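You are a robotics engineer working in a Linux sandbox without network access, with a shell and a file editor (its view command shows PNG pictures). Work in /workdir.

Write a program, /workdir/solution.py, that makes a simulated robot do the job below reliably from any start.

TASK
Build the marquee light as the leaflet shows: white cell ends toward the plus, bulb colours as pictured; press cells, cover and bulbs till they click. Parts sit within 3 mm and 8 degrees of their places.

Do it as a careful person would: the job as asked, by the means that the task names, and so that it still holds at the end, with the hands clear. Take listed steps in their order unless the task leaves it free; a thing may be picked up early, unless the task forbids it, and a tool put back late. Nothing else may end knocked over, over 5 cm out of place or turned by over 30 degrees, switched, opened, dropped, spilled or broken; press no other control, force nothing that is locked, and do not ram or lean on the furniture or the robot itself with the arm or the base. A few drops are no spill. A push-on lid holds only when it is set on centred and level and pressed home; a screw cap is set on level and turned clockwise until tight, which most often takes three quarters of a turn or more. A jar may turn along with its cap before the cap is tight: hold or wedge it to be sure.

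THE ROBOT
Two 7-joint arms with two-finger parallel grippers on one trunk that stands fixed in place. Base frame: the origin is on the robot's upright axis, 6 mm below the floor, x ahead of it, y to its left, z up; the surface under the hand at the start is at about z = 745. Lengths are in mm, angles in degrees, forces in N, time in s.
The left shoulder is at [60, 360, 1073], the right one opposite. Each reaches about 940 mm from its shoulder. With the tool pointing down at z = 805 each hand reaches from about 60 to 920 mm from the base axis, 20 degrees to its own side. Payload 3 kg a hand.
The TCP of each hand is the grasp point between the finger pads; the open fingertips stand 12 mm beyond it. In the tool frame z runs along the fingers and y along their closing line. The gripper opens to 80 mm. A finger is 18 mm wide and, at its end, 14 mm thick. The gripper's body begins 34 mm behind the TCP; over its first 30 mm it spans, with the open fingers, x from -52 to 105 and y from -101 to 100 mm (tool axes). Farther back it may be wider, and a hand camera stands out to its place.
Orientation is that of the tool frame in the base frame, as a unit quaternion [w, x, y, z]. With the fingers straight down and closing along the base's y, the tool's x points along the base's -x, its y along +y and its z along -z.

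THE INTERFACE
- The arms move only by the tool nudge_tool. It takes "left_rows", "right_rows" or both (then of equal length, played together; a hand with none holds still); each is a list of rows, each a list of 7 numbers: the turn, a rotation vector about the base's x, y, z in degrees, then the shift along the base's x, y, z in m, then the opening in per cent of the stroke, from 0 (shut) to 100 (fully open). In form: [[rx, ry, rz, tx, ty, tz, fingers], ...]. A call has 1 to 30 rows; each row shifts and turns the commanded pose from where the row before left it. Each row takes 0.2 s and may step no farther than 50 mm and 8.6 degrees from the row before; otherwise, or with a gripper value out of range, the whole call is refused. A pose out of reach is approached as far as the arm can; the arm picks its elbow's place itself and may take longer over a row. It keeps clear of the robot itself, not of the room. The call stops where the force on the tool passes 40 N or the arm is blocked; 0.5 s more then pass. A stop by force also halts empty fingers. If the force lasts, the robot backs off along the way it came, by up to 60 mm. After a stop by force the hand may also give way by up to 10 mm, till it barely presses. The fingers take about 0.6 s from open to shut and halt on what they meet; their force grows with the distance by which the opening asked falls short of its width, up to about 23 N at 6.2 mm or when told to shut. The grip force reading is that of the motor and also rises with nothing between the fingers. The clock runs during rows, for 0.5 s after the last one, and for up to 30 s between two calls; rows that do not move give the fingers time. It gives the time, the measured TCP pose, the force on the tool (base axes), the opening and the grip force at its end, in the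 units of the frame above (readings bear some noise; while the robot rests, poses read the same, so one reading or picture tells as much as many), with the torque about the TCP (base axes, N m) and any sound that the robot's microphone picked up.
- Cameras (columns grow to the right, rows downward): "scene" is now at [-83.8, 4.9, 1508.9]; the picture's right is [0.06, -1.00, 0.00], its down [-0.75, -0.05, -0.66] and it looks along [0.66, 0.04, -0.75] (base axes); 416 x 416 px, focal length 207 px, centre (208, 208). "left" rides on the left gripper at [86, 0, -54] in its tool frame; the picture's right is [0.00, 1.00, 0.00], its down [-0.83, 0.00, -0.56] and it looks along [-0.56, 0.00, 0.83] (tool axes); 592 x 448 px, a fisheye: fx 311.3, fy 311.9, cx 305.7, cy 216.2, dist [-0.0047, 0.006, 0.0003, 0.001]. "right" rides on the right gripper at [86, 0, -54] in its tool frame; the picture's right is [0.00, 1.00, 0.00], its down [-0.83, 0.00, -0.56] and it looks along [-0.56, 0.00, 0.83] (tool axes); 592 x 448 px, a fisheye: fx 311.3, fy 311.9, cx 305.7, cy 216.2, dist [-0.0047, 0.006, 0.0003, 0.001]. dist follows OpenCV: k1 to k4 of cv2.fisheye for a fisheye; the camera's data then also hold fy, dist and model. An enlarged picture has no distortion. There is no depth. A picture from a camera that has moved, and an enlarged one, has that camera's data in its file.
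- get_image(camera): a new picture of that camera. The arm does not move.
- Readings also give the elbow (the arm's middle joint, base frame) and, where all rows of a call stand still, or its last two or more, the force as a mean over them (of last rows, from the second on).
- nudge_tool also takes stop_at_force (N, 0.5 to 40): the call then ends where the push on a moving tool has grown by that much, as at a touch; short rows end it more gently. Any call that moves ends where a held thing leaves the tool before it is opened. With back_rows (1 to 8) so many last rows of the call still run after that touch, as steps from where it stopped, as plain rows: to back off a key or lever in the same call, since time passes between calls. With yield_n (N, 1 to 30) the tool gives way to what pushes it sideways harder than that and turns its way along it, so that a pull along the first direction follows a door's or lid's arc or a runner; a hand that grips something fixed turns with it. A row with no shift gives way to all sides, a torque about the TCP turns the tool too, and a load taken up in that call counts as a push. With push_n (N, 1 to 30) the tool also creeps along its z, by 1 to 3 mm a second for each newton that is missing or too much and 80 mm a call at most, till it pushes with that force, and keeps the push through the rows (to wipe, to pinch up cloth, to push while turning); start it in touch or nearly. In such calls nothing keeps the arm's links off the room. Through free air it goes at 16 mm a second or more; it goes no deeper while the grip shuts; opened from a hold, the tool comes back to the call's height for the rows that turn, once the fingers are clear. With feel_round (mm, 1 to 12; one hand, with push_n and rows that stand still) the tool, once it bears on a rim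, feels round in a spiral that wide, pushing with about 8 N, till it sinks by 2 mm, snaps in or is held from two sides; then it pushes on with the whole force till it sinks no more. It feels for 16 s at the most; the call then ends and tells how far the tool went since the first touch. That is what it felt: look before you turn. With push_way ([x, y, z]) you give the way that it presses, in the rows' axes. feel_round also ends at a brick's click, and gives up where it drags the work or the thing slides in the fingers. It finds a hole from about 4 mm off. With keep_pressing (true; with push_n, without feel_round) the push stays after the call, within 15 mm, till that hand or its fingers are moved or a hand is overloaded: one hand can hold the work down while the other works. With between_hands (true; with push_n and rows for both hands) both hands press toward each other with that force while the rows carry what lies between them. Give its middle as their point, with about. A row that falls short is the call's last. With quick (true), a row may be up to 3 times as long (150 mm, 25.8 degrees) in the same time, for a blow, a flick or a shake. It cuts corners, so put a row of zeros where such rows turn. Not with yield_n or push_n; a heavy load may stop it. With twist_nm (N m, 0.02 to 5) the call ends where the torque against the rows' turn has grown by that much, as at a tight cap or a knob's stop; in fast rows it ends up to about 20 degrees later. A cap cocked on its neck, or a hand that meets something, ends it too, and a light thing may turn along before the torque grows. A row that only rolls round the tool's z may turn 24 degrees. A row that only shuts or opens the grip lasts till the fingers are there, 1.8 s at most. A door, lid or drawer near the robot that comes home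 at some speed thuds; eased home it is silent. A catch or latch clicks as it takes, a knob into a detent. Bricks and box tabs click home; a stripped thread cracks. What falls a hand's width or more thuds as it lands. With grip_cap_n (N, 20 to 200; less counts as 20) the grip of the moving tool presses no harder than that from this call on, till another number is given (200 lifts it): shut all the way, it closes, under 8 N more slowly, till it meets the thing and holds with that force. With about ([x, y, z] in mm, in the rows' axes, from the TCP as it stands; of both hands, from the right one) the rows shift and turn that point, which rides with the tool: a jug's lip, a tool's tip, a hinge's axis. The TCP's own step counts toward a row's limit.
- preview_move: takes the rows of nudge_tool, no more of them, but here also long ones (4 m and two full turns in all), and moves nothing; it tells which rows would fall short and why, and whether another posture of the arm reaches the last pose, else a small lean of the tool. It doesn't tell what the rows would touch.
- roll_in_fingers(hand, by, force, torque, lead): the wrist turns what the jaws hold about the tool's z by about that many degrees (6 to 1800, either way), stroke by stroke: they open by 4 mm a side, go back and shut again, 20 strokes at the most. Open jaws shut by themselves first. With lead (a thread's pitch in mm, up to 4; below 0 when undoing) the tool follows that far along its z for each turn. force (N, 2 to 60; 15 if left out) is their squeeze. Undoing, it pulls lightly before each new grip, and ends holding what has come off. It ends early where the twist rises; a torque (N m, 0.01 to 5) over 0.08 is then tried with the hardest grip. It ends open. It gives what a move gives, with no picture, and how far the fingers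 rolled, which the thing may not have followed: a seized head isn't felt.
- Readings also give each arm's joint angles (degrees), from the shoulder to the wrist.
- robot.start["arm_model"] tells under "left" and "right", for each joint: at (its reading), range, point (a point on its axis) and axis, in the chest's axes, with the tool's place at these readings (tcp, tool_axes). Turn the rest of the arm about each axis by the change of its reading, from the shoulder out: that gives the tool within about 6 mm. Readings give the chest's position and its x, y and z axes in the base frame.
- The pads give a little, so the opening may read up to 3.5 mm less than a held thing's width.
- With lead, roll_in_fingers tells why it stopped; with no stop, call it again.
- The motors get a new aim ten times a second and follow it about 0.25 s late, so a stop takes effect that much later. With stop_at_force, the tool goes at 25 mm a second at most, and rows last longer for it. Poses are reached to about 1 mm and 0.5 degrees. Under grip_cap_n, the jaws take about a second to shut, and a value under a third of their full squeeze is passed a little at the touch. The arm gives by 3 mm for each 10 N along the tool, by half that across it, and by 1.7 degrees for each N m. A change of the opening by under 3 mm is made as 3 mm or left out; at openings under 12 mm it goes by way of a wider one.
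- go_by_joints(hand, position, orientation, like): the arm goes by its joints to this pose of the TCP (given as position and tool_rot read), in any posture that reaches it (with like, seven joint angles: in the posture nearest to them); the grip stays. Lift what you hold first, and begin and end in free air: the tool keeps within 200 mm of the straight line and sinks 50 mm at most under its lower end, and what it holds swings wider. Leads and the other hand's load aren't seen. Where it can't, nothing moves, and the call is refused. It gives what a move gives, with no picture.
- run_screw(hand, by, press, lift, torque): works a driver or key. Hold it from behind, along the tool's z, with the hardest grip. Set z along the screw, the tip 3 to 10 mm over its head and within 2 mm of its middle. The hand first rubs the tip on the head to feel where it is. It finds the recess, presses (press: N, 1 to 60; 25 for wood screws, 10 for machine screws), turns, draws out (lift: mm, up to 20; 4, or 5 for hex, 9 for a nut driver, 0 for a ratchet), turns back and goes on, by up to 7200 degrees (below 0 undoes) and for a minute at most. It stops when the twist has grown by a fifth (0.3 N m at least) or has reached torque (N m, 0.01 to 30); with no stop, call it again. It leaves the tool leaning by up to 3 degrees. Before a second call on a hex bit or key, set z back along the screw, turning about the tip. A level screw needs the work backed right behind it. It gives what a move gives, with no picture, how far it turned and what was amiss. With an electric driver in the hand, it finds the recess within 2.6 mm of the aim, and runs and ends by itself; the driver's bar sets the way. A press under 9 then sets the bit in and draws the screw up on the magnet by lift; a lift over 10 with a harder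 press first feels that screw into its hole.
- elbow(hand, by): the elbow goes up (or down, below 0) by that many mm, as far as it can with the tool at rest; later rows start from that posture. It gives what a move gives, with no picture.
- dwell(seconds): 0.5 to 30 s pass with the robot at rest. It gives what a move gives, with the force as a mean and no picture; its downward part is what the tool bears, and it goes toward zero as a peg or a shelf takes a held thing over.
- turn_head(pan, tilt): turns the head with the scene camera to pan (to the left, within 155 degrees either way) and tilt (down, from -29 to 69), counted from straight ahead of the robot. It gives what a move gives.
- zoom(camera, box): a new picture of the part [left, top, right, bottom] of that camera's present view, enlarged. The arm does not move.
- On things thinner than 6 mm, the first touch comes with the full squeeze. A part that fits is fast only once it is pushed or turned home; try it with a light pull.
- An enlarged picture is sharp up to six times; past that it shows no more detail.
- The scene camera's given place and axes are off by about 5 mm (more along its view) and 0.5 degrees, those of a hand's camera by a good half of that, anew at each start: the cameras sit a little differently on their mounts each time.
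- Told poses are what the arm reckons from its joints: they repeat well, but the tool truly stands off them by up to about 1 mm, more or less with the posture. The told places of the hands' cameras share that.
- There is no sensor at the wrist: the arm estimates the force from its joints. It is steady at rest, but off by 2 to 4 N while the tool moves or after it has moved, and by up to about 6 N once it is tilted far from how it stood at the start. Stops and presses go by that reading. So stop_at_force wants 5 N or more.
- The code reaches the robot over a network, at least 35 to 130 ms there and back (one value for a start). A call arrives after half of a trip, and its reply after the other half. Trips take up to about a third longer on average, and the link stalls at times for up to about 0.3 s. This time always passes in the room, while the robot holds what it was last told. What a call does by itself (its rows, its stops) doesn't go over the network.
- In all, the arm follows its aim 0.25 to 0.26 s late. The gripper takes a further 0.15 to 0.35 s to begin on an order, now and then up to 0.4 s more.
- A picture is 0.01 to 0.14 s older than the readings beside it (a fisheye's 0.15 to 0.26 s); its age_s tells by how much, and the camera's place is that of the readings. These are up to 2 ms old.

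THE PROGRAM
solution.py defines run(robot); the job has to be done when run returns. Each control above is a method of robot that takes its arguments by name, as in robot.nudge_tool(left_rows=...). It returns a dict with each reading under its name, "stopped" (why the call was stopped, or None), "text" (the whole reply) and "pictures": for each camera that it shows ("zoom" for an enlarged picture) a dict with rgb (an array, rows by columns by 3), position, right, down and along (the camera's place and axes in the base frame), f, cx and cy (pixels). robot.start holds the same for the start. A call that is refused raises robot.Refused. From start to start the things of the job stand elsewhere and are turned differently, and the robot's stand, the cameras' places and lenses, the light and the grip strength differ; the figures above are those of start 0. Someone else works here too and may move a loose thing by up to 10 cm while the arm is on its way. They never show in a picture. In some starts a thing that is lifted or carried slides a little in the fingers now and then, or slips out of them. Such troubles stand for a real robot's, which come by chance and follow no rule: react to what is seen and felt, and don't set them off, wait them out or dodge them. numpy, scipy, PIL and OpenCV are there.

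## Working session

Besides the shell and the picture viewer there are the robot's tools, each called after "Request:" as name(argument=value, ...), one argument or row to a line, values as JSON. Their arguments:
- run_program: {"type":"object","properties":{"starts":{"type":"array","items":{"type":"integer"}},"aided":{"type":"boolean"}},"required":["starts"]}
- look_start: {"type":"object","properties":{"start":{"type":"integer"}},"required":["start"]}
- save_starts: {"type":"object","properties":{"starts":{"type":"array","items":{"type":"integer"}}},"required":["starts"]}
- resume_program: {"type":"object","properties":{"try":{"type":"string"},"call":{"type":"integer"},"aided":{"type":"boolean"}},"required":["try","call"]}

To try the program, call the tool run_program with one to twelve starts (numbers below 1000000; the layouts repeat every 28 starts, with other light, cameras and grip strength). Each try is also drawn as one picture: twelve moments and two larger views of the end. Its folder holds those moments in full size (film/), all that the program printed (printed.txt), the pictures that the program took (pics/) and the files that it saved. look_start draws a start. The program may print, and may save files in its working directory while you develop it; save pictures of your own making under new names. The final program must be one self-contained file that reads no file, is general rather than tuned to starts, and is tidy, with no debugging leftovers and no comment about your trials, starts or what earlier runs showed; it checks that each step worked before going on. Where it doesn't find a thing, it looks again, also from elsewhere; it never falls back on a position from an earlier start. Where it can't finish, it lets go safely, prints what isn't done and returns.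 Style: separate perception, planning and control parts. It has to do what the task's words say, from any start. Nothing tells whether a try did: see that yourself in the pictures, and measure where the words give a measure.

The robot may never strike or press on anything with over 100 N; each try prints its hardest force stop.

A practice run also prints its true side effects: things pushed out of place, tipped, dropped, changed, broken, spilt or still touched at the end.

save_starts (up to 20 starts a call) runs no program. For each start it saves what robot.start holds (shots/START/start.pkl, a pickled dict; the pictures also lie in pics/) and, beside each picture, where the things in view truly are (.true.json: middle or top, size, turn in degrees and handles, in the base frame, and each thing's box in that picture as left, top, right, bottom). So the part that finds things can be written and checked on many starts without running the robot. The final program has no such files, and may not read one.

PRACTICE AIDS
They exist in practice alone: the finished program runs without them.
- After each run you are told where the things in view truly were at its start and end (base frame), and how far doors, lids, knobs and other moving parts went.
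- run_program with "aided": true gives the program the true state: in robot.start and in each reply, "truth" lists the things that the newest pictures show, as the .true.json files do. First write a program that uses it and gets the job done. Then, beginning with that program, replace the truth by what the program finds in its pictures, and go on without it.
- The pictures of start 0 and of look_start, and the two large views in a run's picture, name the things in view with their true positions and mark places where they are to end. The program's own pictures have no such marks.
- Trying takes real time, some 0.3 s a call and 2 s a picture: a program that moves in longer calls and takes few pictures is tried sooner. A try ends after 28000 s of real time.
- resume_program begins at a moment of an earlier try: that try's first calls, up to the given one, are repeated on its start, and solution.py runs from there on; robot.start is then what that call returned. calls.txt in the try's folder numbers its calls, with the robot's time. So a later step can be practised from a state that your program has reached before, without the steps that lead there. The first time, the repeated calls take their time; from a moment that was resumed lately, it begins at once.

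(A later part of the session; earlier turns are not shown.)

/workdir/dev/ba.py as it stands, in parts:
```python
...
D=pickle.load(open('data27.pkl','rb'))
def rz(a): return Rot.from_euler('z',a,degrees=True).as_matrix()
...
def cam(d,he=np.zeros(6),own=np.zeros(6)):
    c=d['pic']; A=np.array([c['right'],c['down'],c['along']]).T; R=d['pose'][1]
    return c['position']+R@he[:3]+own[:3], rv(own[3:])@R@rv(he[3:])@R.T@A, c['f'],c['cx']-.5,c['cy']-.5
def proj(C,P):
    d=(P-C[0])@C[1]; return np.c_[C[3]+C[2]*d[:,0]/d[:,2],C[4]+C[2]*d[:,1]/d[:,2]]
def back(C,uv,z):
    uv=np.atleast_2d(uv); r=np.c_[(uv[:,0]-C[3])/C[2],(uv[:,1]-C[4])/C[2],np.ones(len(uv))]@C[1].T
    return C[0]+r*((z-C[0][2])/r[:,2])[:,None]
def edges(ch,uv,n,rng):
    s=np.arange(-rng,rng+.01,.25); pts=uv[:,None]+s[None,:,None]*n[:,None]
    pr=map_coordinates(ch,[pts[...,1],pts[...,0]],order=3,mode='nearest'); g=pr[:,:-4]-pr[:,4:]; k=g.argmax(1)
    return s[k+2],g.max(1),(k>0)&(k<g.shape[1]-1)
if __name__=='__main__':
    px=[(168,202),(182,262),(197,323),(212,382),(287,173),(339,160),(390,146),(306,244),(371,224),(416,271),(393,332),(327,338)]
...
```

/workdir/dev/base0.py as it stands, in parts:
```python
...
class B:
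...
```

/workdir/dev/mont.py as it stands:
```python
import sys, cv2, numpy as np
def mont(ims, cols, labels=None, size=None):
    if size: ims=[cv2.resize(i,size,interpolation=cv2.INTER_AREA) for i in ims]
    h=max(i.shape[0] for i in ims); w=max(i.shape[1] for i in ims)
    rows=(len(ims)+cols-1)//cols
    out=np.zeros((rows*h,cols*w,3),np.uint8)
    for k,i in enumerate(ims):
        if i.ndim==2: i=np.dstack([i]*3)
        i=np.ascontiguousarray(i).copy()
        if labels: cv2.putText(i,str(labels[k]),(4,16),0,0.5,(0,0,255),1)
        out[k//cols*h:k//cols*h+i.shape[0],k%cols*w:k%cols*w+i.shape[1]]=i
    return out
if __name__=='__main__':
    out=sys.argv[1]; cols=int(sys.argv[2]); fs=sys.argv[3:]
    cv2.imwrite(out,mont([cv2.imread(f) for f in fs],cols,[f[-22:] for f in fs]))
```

```bash
cd /workdir/dev; cat > meas.py <<'E'
from ba import *
from mont import mont
x=pickle.load(open('ba.pkl','rb')); HE=x[:6]; B=np.array([552,334,750.])+x[6:9]; RB=rz(x[9]); ZT=B[2]
def ortho(i,O,R,z,x0,x1,y0,y1,s=5):
    X,Y=np.meshgrid(np.arange(x0,x1,1/s),np.arange(y1,y0,-1/s)); P=np.c_[X.ravel(),Y.ravel(),np.full(X.size,z)]@R.T+O
    uv=proj(cam(D[i],HE),P).reshape(*X.shape,2).astype(np.float32)
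    return cv2.remap(D[i]['pic']['rgb'],uv[...,0],uv[...,1],cv2.INTER_LINEAR)
def grid(im,x0,x1,y0,y1,s,step=10):
    im=np.ascontiguousarray(im[...,::-1])
    for X in range(int(np.ceil(x0/step))*step,x1,step):
        cv2.putText(im,str(X),(int((X-x0)*s)-8,im.shape[0]-4),0,.35,(0,255,0))
        for Y in range(int(np.ceil(y0/step))*step,y1,step):
            cv2.drawMarker(im,(int((X-x0)*s),int((y1-Y)*s)),(0,255,0),0,5); cv2.putText(im,str(Y),(0,int((y1-Y)*s)),0,.35,(0,255,0))
    return im
def tri(*obs):
    A=np.zeros((3,3)); b=np.zeros(3)
    for i,u,v in obs:
        C=cam(D[i],HE); r=back(C,[u,v],0)[0]-C[0]; r/=np.linalg.norm(r); M=np.eye(3)-np.outer(r,r); A+=M; b+=M@C[0]
    return np.linalg.solve(A,b)
def ab(im):
    im=im.astype(float)+8; return np.log(im[...,0]/im[...,1]),np.log(im[...,2]/im[...,1])
if __name__=='__main__':
    print('clip corner',(tri((22,209,176),(24,428,238))-B)@RB,(tri((22,351,166),(24,420,355))-B)@RB,(tri((22,358,271),(24,314,353))-B)@RB)
    print('cradle',*[tri(*o)-[0,0,ZT] for o in (((33,121,268),(34,285,78)),((33,324,540),(34,58,306)),((33,202,238),(34,331,184)),((33,377,481),(34,133,369)),((33,347,132),(34,460,295)),((33,522,373),(34,258,452)),((33,255,311),(34,265,245)),((33,323,407),(34,189,317)))])
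    SO=np.array([(-72,86),(-72,43),(-72,-1),(-72,-44),(14,86),(51,86),(88,86),(15,34),(62.2,36.9),(85,-2.6),(59.5,-40.4),(13.2,-33.0)])
    ims=[]
    for name,V,px,S in (('five',(27,28,29),[(154,432),(141,336),(128,239),(289,412),(266,290),(361,217),(468,270),(464,394)],SO[4:]),('one',(31,30,32),[(446,387),(342,372),(231,356),(122,341)],SO[:4])):
        W=back(cam(D[V[0]],HE),np.array(px,float),ZT+12)[:,:2]
        a,b_=W-W.mean(0),S-S.mean(0); ang=np.degrees(np.arctan2((b_[:,0]*a[:,1]-b_[:,1]*a[:,0]).sum(),(a*b_).sum())); R=rz(ang); O=np.r_[W.mean(0)-R[:2,:2]@S.mean(0),ZT]
        print(name,ang,O,np.abs((W-O[:2])@R[:2,:2]-S).max())
        box=(-15,115,-70,110) if name=='five' else (-125,-45,-70,110)
        os_=[ortho(i,O,R,12,*box) for i in V]; m=np.min([cv2.GaussianBlur(-ab(o)[1],(0,0),1) for o in os_],0)>.85
        cs,_=cv2.findContours(m.astype(np.uint8),cv2.RETR_EXTERNAL,cv2.CHAIN_APPROX_NONE); c=max(cs,key=cv2.contourArea); c=cv2.approxPolyDP(c,1.5,True)[:,0]
        print([(round(float(box[0]+u/5),1),round(float(box[3]-v/5),1)) for u,v in c])
        im=np.mean(os_,0).astype(np.uint8)
        for s in S[:4]:
            a=np.arange(24)*np.pi/12; n=np.c_[np.cos(a),np.sin(a)]; uv=np.array([s[0]-box[0],box[3]-s[1]])*5+n*8.5*5
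            e,g,ok=edges(-im[...,0].astype(float),uv,n,6); print('hole',np.linalg.lstsq(np.c_[n,np.ones(24)],8.5+e/5,rcond=None)[0],end='')
        cv2.polylines(im,[c],True,(255,0,0)); ims.append(grid(im,*box,5))
    top=np.hstack(ims)
    H=14.5
    cl=[grid((255*(ortho(i,B,RB,16+H,*bx,10)/255.)**.5).astype(np.uint8),*bx,10,5) for i,bx in ((22,(-5,65,-108,-78)),(24,(-5,65,-108,-78)),(21,(-65,5,-108,-78)))]
    cv2.imwrite('../v/a.png',np.hstack([top,np.vstack(cl)]))
    cv2.imwrite('../v/b.png',mont([D[i]['pic']['rgb'][...,::-1] for i in (1,4,37,38,39,41)],3,(1,4,37,38,39,41)))
E
python3 meas.py
```

```text
clip corner [ 57.25 -79.92  27.16] [  57.58 -100.79   26.94] [  41.8  -100.81   26.88]
cradle [508.36  85.02   1.78] [577.57 106.86   1.36] [508.81 104.04  12.09] [566.11 121.64  14.13] [497.94 138.66  12.6 ] [555.38 156.16  13.13] [526.23 109.37  12.7 ] [548.6  116.23  13.52]
five -141.97074138629395 [648.98 706.58 748.9 ] 0.5154836046043272
[(-4.0, 102.8), (-4.4, 98.6), (-5.0, 97.0), (-5.0, 86.6), (-5.6, 83.8), (-5.2, 82.8), (-5.4, 75.0), (-5.0, 73.4), (-5.4, 61.2), (-4.8, 55.8), (-5.2, 54.6), (-5.6, 45.4), (-5.2, 42.0), (-5.4, 34.8), (-6.0, 31.2), (-5.2, 30.4), (-4.2, 25.4), (-2.4, 21.6), (1.0, 18.2), (4.8, 15.4), (8.4, 14.2), (15.6, 13.8), (22.6, 16.4), (29.0, 20.2), (32.6, 21.6), (40.0, 22.8), (45.6, 22.2), (52.8, 18.8), (57.2, 15.0), (59.6, 11.8), (60.6, 9.2), (60.6, 5.2), (60.2, 4.6), (60.4, 1.8), (59.6, -0.4), (59.6, -2.4), (59.0, -2.8), (59.2, -4.0), (58.6, -6.2), (57.8, -7.4), (57.6, -10.6), (56.2, -12.6), (56.2, -15.6), (54.6, -17.2), (54.6, -18.2), (52.4, -20.0), (51.2, -22.4), (49.8, -24.0), (45.6, -26.0), (37.0, -26.8), (32.4, -25.8), (25.2, -22.4), (19.8, -17.6), (15.0, -15.2), (12.0, -14.2), (9.6, -14.0), (5.2, -14.4), (-1.4, -17.0), (-4.0, -19.4),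 (-5.6, -22.0), (-8.0, -27.4), (-8.2, -32.8), (-7.2, -37.2), (-6.4, -39.0), (-2.4, -44.6), (4.8, -50.8), (8.6, -53.4), (18.0, -58.2), (26.0, -60.8), (35.0, -62.4), (45.2, -62.4), (53.0, -61.2), (64.0, -57.6), (74.8, -51.6), (79.2, -48.2), (84.6, -43.0), (91.2, -34.2), (95.2, -26.6), (98.4, -17.6), (100.0, -10.2), (100.4, -6.0), (100.2, 4.4), (98.2, 14.8), (94.0, 25.4), (87.6, 35.6), (83.6, 40.4), (76.4, 47.6), (71.8, 51.4), (70.4, 51.8), (69.0, 53.2), (67.4, 53.4), (62.8, 55.6), (62.0, 56.6), (62.2, 57.0), (61.2, 57.6), (57.6, 58.6), (56.0, 59.6), (43.2, 61.2), (41.6, 62.0), (41.2, 61.2), (40.6, 61.2), (40.2, 62.0), (39.4, 61.2), (37.6, 62.0), (37.0, 61.2), (34.6, 60.8), (34.0, 61.2), (33.6, 62.8), (34.4, 63.6), (35.6, 63.8), (36.6, 62.8), (37.6, 63.0), (38.0, 63.6), (40.2, 63.4), (40.6, 62.8), (40.8, 63.6), (41.8, 64.2), (42.4, 62.8), (42.8, 62.8), (43.6, 64.0), (44.6, 63.6), (45.8, 64.4), (46.8, 63.8), (48.4, 64.8), (51.0, 65.2), (51.4, 66.0), (52.0, 65.4), (52.2, 66.0), (54.2, 66.4), (55.8, 66.0), (56.4, 65.0), (59.0, 66.4), (60.0, 66.0), (66.4, 66.6), (72.2, 66.2), (76.4, 66.6), (82.2, 66.4), (86.2, 66.6), (91.6, 68.0), (97.6, 71.4), (100.8, 75.0), (102.8, 80.8), (103.4, 84.8), (103.0, 89.4), (100.8, 94.8), (99.0, 97.2), (95.8, 100.0), (90.8, 102.4), (88.0, 102.8), (66.6, 103.2)]
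hole [-0.64  0.1   8.46]hole [-0.22 -0.13  8.32]hole [-0.06 -0.01  8.45]hole [-0.52  0.11  8.51]one 91.5380990820573 [462.61 876.09 748.9 ] 0.38109140705811484
[(-88.6, 103.6), (-89.4, 103.0), (-89.2, 102.4), (-89.6, 102.0), (-91.6, 101.6), (-92.8, 100.4), (-92.6, 99.8), (-93.0, 99.6), (-93.2, 100.0), (-94.2, 99.0), (-93.6, 97.4), (-95.0, 96.6), (-94.4, 95.8), (-95.6, 94.8), (-95.2, 94.6), (-94.0, 95.6), (-94.4, 96.2), (-93.4, 96.2), (-92.8, 97.0), (-92.4, 96.4), (-93.6, 95.8), (-93.2, 95.2), (-93.8, 94.2), (-93.4, 93.2), (-94.4, 93.0), (-95.6, 93.8), (-96.8, 93.2), (-95.8, 92.8), (-96.2, 92.0), (-95.6, 91.4), (-96.4, 90.6), (-97.6, 90.8), (-97.8, 91.6), (-98.2, 91.6), (-98.2, 91.0), (-96.8, 90.0), (-97.6, 89.2), (-98.2, 89.4), (-99.0, 88.8), (-98.6, 87.8), (-99.0, 87.0), (-98.8, 85.8), (-100.8, 82.8), (-100.6, 81.6), (-102.6, 81.8), (-101.2, 80.4), (-103.0, 79.6), (-102.8, 78.4), (-103.2, 78.0), (-104.0, 78.6), (-104.8, 77.8), (-105.4, 76.0), (-106.0, 76.4), (-106.0, 77.4), (-106.8, 77.2), (-106.6, 75.8), (-107.0, 75.4), (-107.6, 75.4), (-108.0, 75.8), (-107.6, 76.4), (-108.0, 76.4), (-108.2, 75.6), (-109.2, 75.6), (-109.0, 74.8), (-109.4, 74.4), (-110.2, 74.8), (-110.0, 74.2), (-111.2, 72.4), (-111.4, 65.4), (-110.6, 62.4), (-108.6, 62.2), (-104.4, 63.4), (-103.6, 62.4), (-101.6, 62.2), (-101.2, 61.4), (-98.2, 60.4), (-95.2, 61.6), (-93.8, 61.4), (-91.8, 62.2), (-91.0, 61.4), (-90.4, 59.4), (-89.8, 59.2), (-89.8, 45.4), (-90.2, 43.0), (-89.6, 37.2), (-90.0, 30.8), (-90.4, 30.2), (-90.0, 26.8), (-90.4, 20.4), (-90.0, 19.6), (-90.4, 11.2), (-90.0, 4.0), (-90.4, 3.4), (-90.0, 1.2), (-90.4, -6.2), (-90.0, -6.6), (-90.0, -11.0), (-90.4, -12.2), (-90.0, -15.6), (-90.2, -45.4), (-89.8, -59.6), (-88.8, -61.0), (-85.6, -61.8), (-56.8, -61.6), (-55.0, -60.4), (-54.0, -57.6), (-54.0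, -46.0), (-53.6, -43.6), (-54.0, -37.2), (-54.0, -24.8), (-53.6, -24.2), (-54.0, -15.6), (-53.6, -12.8), (-54.0, -10.2), (-53.4, -6.2), (-53.8, -2.6), (-53.4, 2.6), (-54.0, 8.8), (-54.0, 23.2), (-53.6, 25.4), (-54.2, 40.4), (-54.0, 56.0), (-54.4, 66.0), (-54.0, 79.6), (-54.4, 84.8), (-54.4, 101.4), (-55.2, 103.0), (-57.4, 103.8)]
hole [-0.08 -0.45  8.58]hole [-0.12 -0.26  8.58]hole [-0.17  0.02  8.59]hole [-0.25  0.14  8.61]
```

View /workdir/v/a.png

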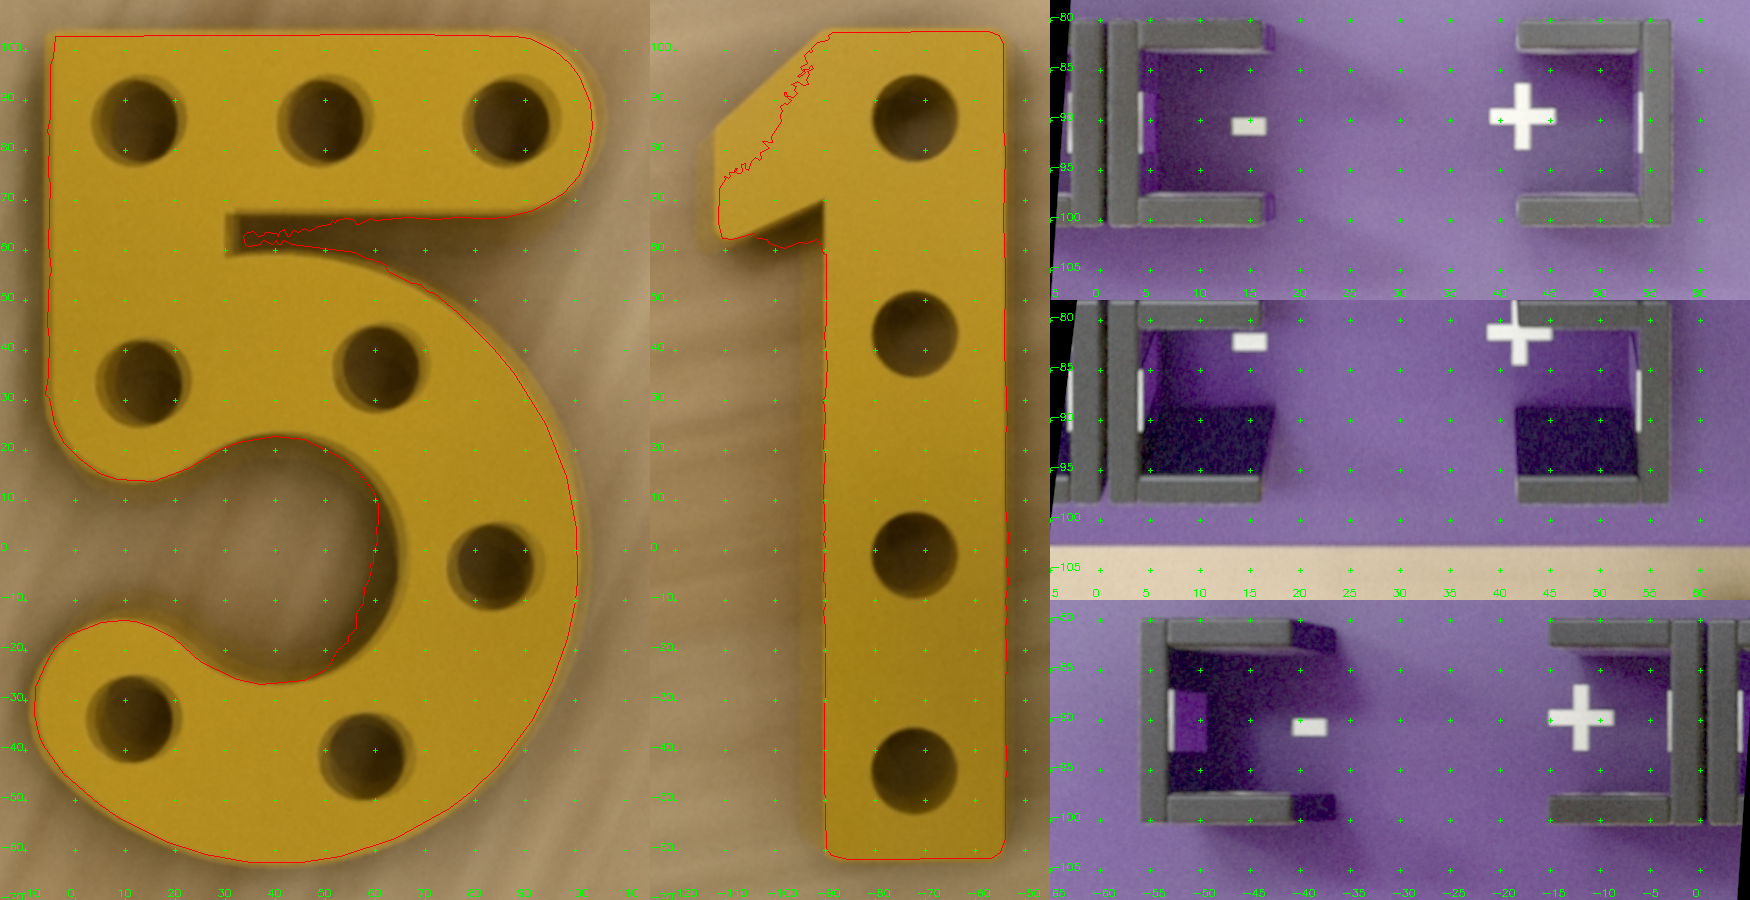

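View /workdir/v/b.png

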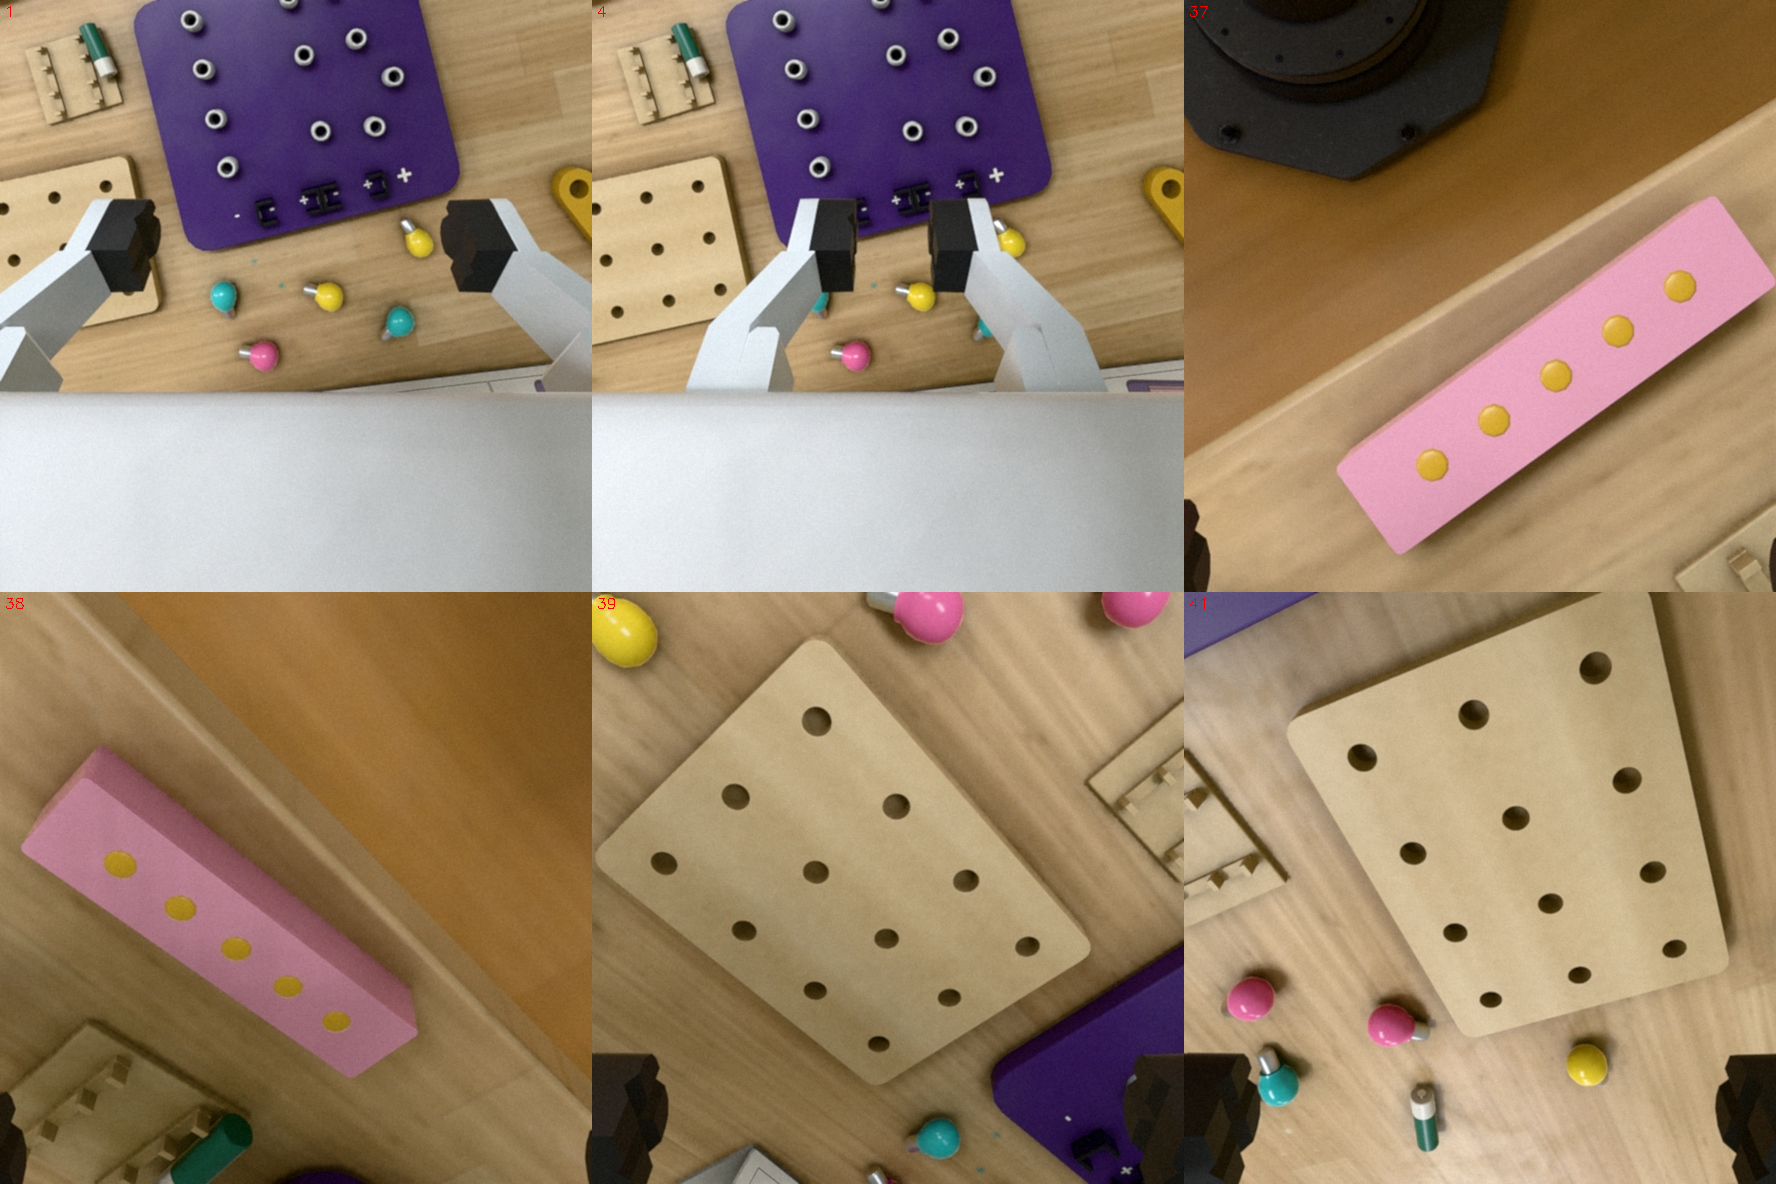

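```bash
cd /workdir/dev; cat > meas2.py <<'E'
from meas import *
Z=np.array([0,0,ZT])
print('cover dots',tri((37,248,465),(38,120,272))-Z,tri((37,496,286),(38,336,429))-Z,tri((37,372,375),(38,235,356))-Z)
cz=tri((37,372,375),(38,235,356))[2]-.3
c=back(cam(D[37],HE),np.array([(151,469),(216,556),(532,195),(592,279.)]),cz); print(c-Z,np.linalg.norm(c[0]-c[1]),np.linalg.norm(c[0]-c[2]),np.linalg.norm(c[2]-c[3]))
hs=[tri(*o) for o in (((39,224,129),(41,178,165)),((39,435,354),(41,411,75)),((39,72,271),(41,306,407)),((39,286,452),(41,490,356)))]
print('rack',np.array(hs)-Z)
hs=[tri(*o) for o in (((39,224,129),(41,306,407)),((39,435,354),(41,178,165)),((39,72,271),(41,490,356)),((39,286,452),(41,411,75)))]
print('rack',np.array(hs)-Z,np.linalg.norm(hs[0]-hs[1]),np.linalg.norm(hs[0]-hs[2]))
O=np.mean(hs,0); ang=np.degrees(np.arctan2(*(hs[1]-hs[0])[1::-1]))
print('rack edge',(back(cam(D[39],HE),np.array([(105,152),(370,198),(140,385),(400,425.)]),O[2])-O)@rz(ang))
# bulb globe
o=[]
for i in (42,43,44):
    a,b=ab(cv2.GaussianBlur(D[i]['pic']['rgb'],(0,0),1)); m=((a+b)>.35).astype(np.uint8); cs,_=cv2.findContours(m,0,1); m[:]=0; cv2.drawContours(m,cs,-1,1,-1)
    dt=cv2.distanceTransform(m,cv2.DIST_L2,0); v,u=np.unravel_index(dt.argmax(),dt.shape); o.append((i,u,v)); print(u,v,dt.max())
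G=tri(*o); print('globe',G,G-Z,[dt.max()/D[44]['pic']['f']*np.linalg.norm(G-cam(D[44],HE)[0])])
ims=[grid(ortho(i,G,np.eye(3),-3,-30,30,-20,35,10),-30,30,-20,35,10,5) for i in (42,43,44)]
cl=[grid((255*(ortho(i,B,RB,27,*bx,8)/255.)**.5).astype(np.uint8),*bx,8,5) for i,bx in ((22,(-5,70,-108,-78)),(24,(-5,70,-108,-78)),(21,(-70,5,-108,-78)))]
cv2.imwrite('../v/a.png',np.vstack([np.hstack(ims),np.hstack(cl)]))
# fingers
for i in (1,2,3,4):
    d=D[i]; C=cam(d,HE); p,R=d['pose']; g=d['pic']['rgb'].astype(float).mean(2); ct=(C[0]-p)@R
    def tool(uv,xx):
        r=(back(C,uv,0)-C[0])@R; return ct+r*((xx-ct[0])/r[:,0])[:,None]
    out=[]
    for sg in(-1,1):
        for P,n,xx in (([8.7,sg*(d['w']/2+7),10],[sg,0],8.7),([8.7,sg*(d['w']/2+7.5),-3],[sg,0],8.7),([8.7,sg*(d['w']/2+4),12.3],[0,-1],8.7),([-8.7,sg*(d['w']/2+4),-5.6],[0,1],-8.7)):
            uv=proj(C,np.array([P])@R.T+p); s,_,_=edges(-g,uv,np.array([n],float),9); q=tool(uv+s*np.array(n),xx)[0]; out.append((abs(q[1])-d['w']/2,q[2]))
    print(d['w'],np.array(out).ravel())
print(ct,R.T@C[1])
E
python3 meas2.py
```

```text
cover dots [452.9   32.33  19.35] [429.74 109.46  19.08] [441.38  70.86  19.08]
[[445.62   7.71  18.78]
 [473.01  16.37  18.78]
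 [410.16 126.31  18.78]
 [436.26 134.1   18.78]] 28.733387840751043 123.79219902040269 27.244133011729236
rack [[642.89  82.95 -93.74]
 [678.46 180.99  -1.55]
 [691.01  46.75  62.07]
 [710.09 125.2   90.82]]
rack [[660.73  26.26  13.92]
 [630.61 164.48  14.17]
 [752.89  46.49  13.95]
 [722.83 184.69  14.25]] 141.46400875682676 94.35752928737709
rack edge [[-95.74   4.96   0.  ]
 [-11.09  72.07   0.  ]
 [ -8.98 -72.2    0.  ]
 [ 95.05   8.32   0.  ]]
315 248 130.24976
358 256 128.76335
335 291 129.031
globe [404.06 281.92 761.33] [404.06 281.92  12.43] [np.float64(11.043676178053925)]
80.0 [ 7.59 10.    9.5  -3.01  5.06 15.38  3.58 -6.76  6.08 10.    9.26 -3.    2.92  9.37  3.97 -5.67]
60.0 [ 7.53 10.    9.5  -3.    3.23  9.36  3.96 -5.73  8.91 10.    9.26 -3.    3.47 10.47  3.98 -5.67]
40.0 [ 8.18 10.    9.5  -3.    3.47  9.37  3.97 -5.73  9.24 10.    9.2  -3.    4.3  13.73  3.99 -5.67]
20.0 [ 7.39 10.    9.5  -3.    3.71  9.37  3.99 -5.73  9.24 10.    9.15 -3.    3.63  9.37  3.99 -5.67]
[ 86.55  -1.8  -59.05] [[ 0.   -0.83 -0.56]
 [ 1.    0.   -0.  ]
 [ 0.   -0.56  0.83]]
```

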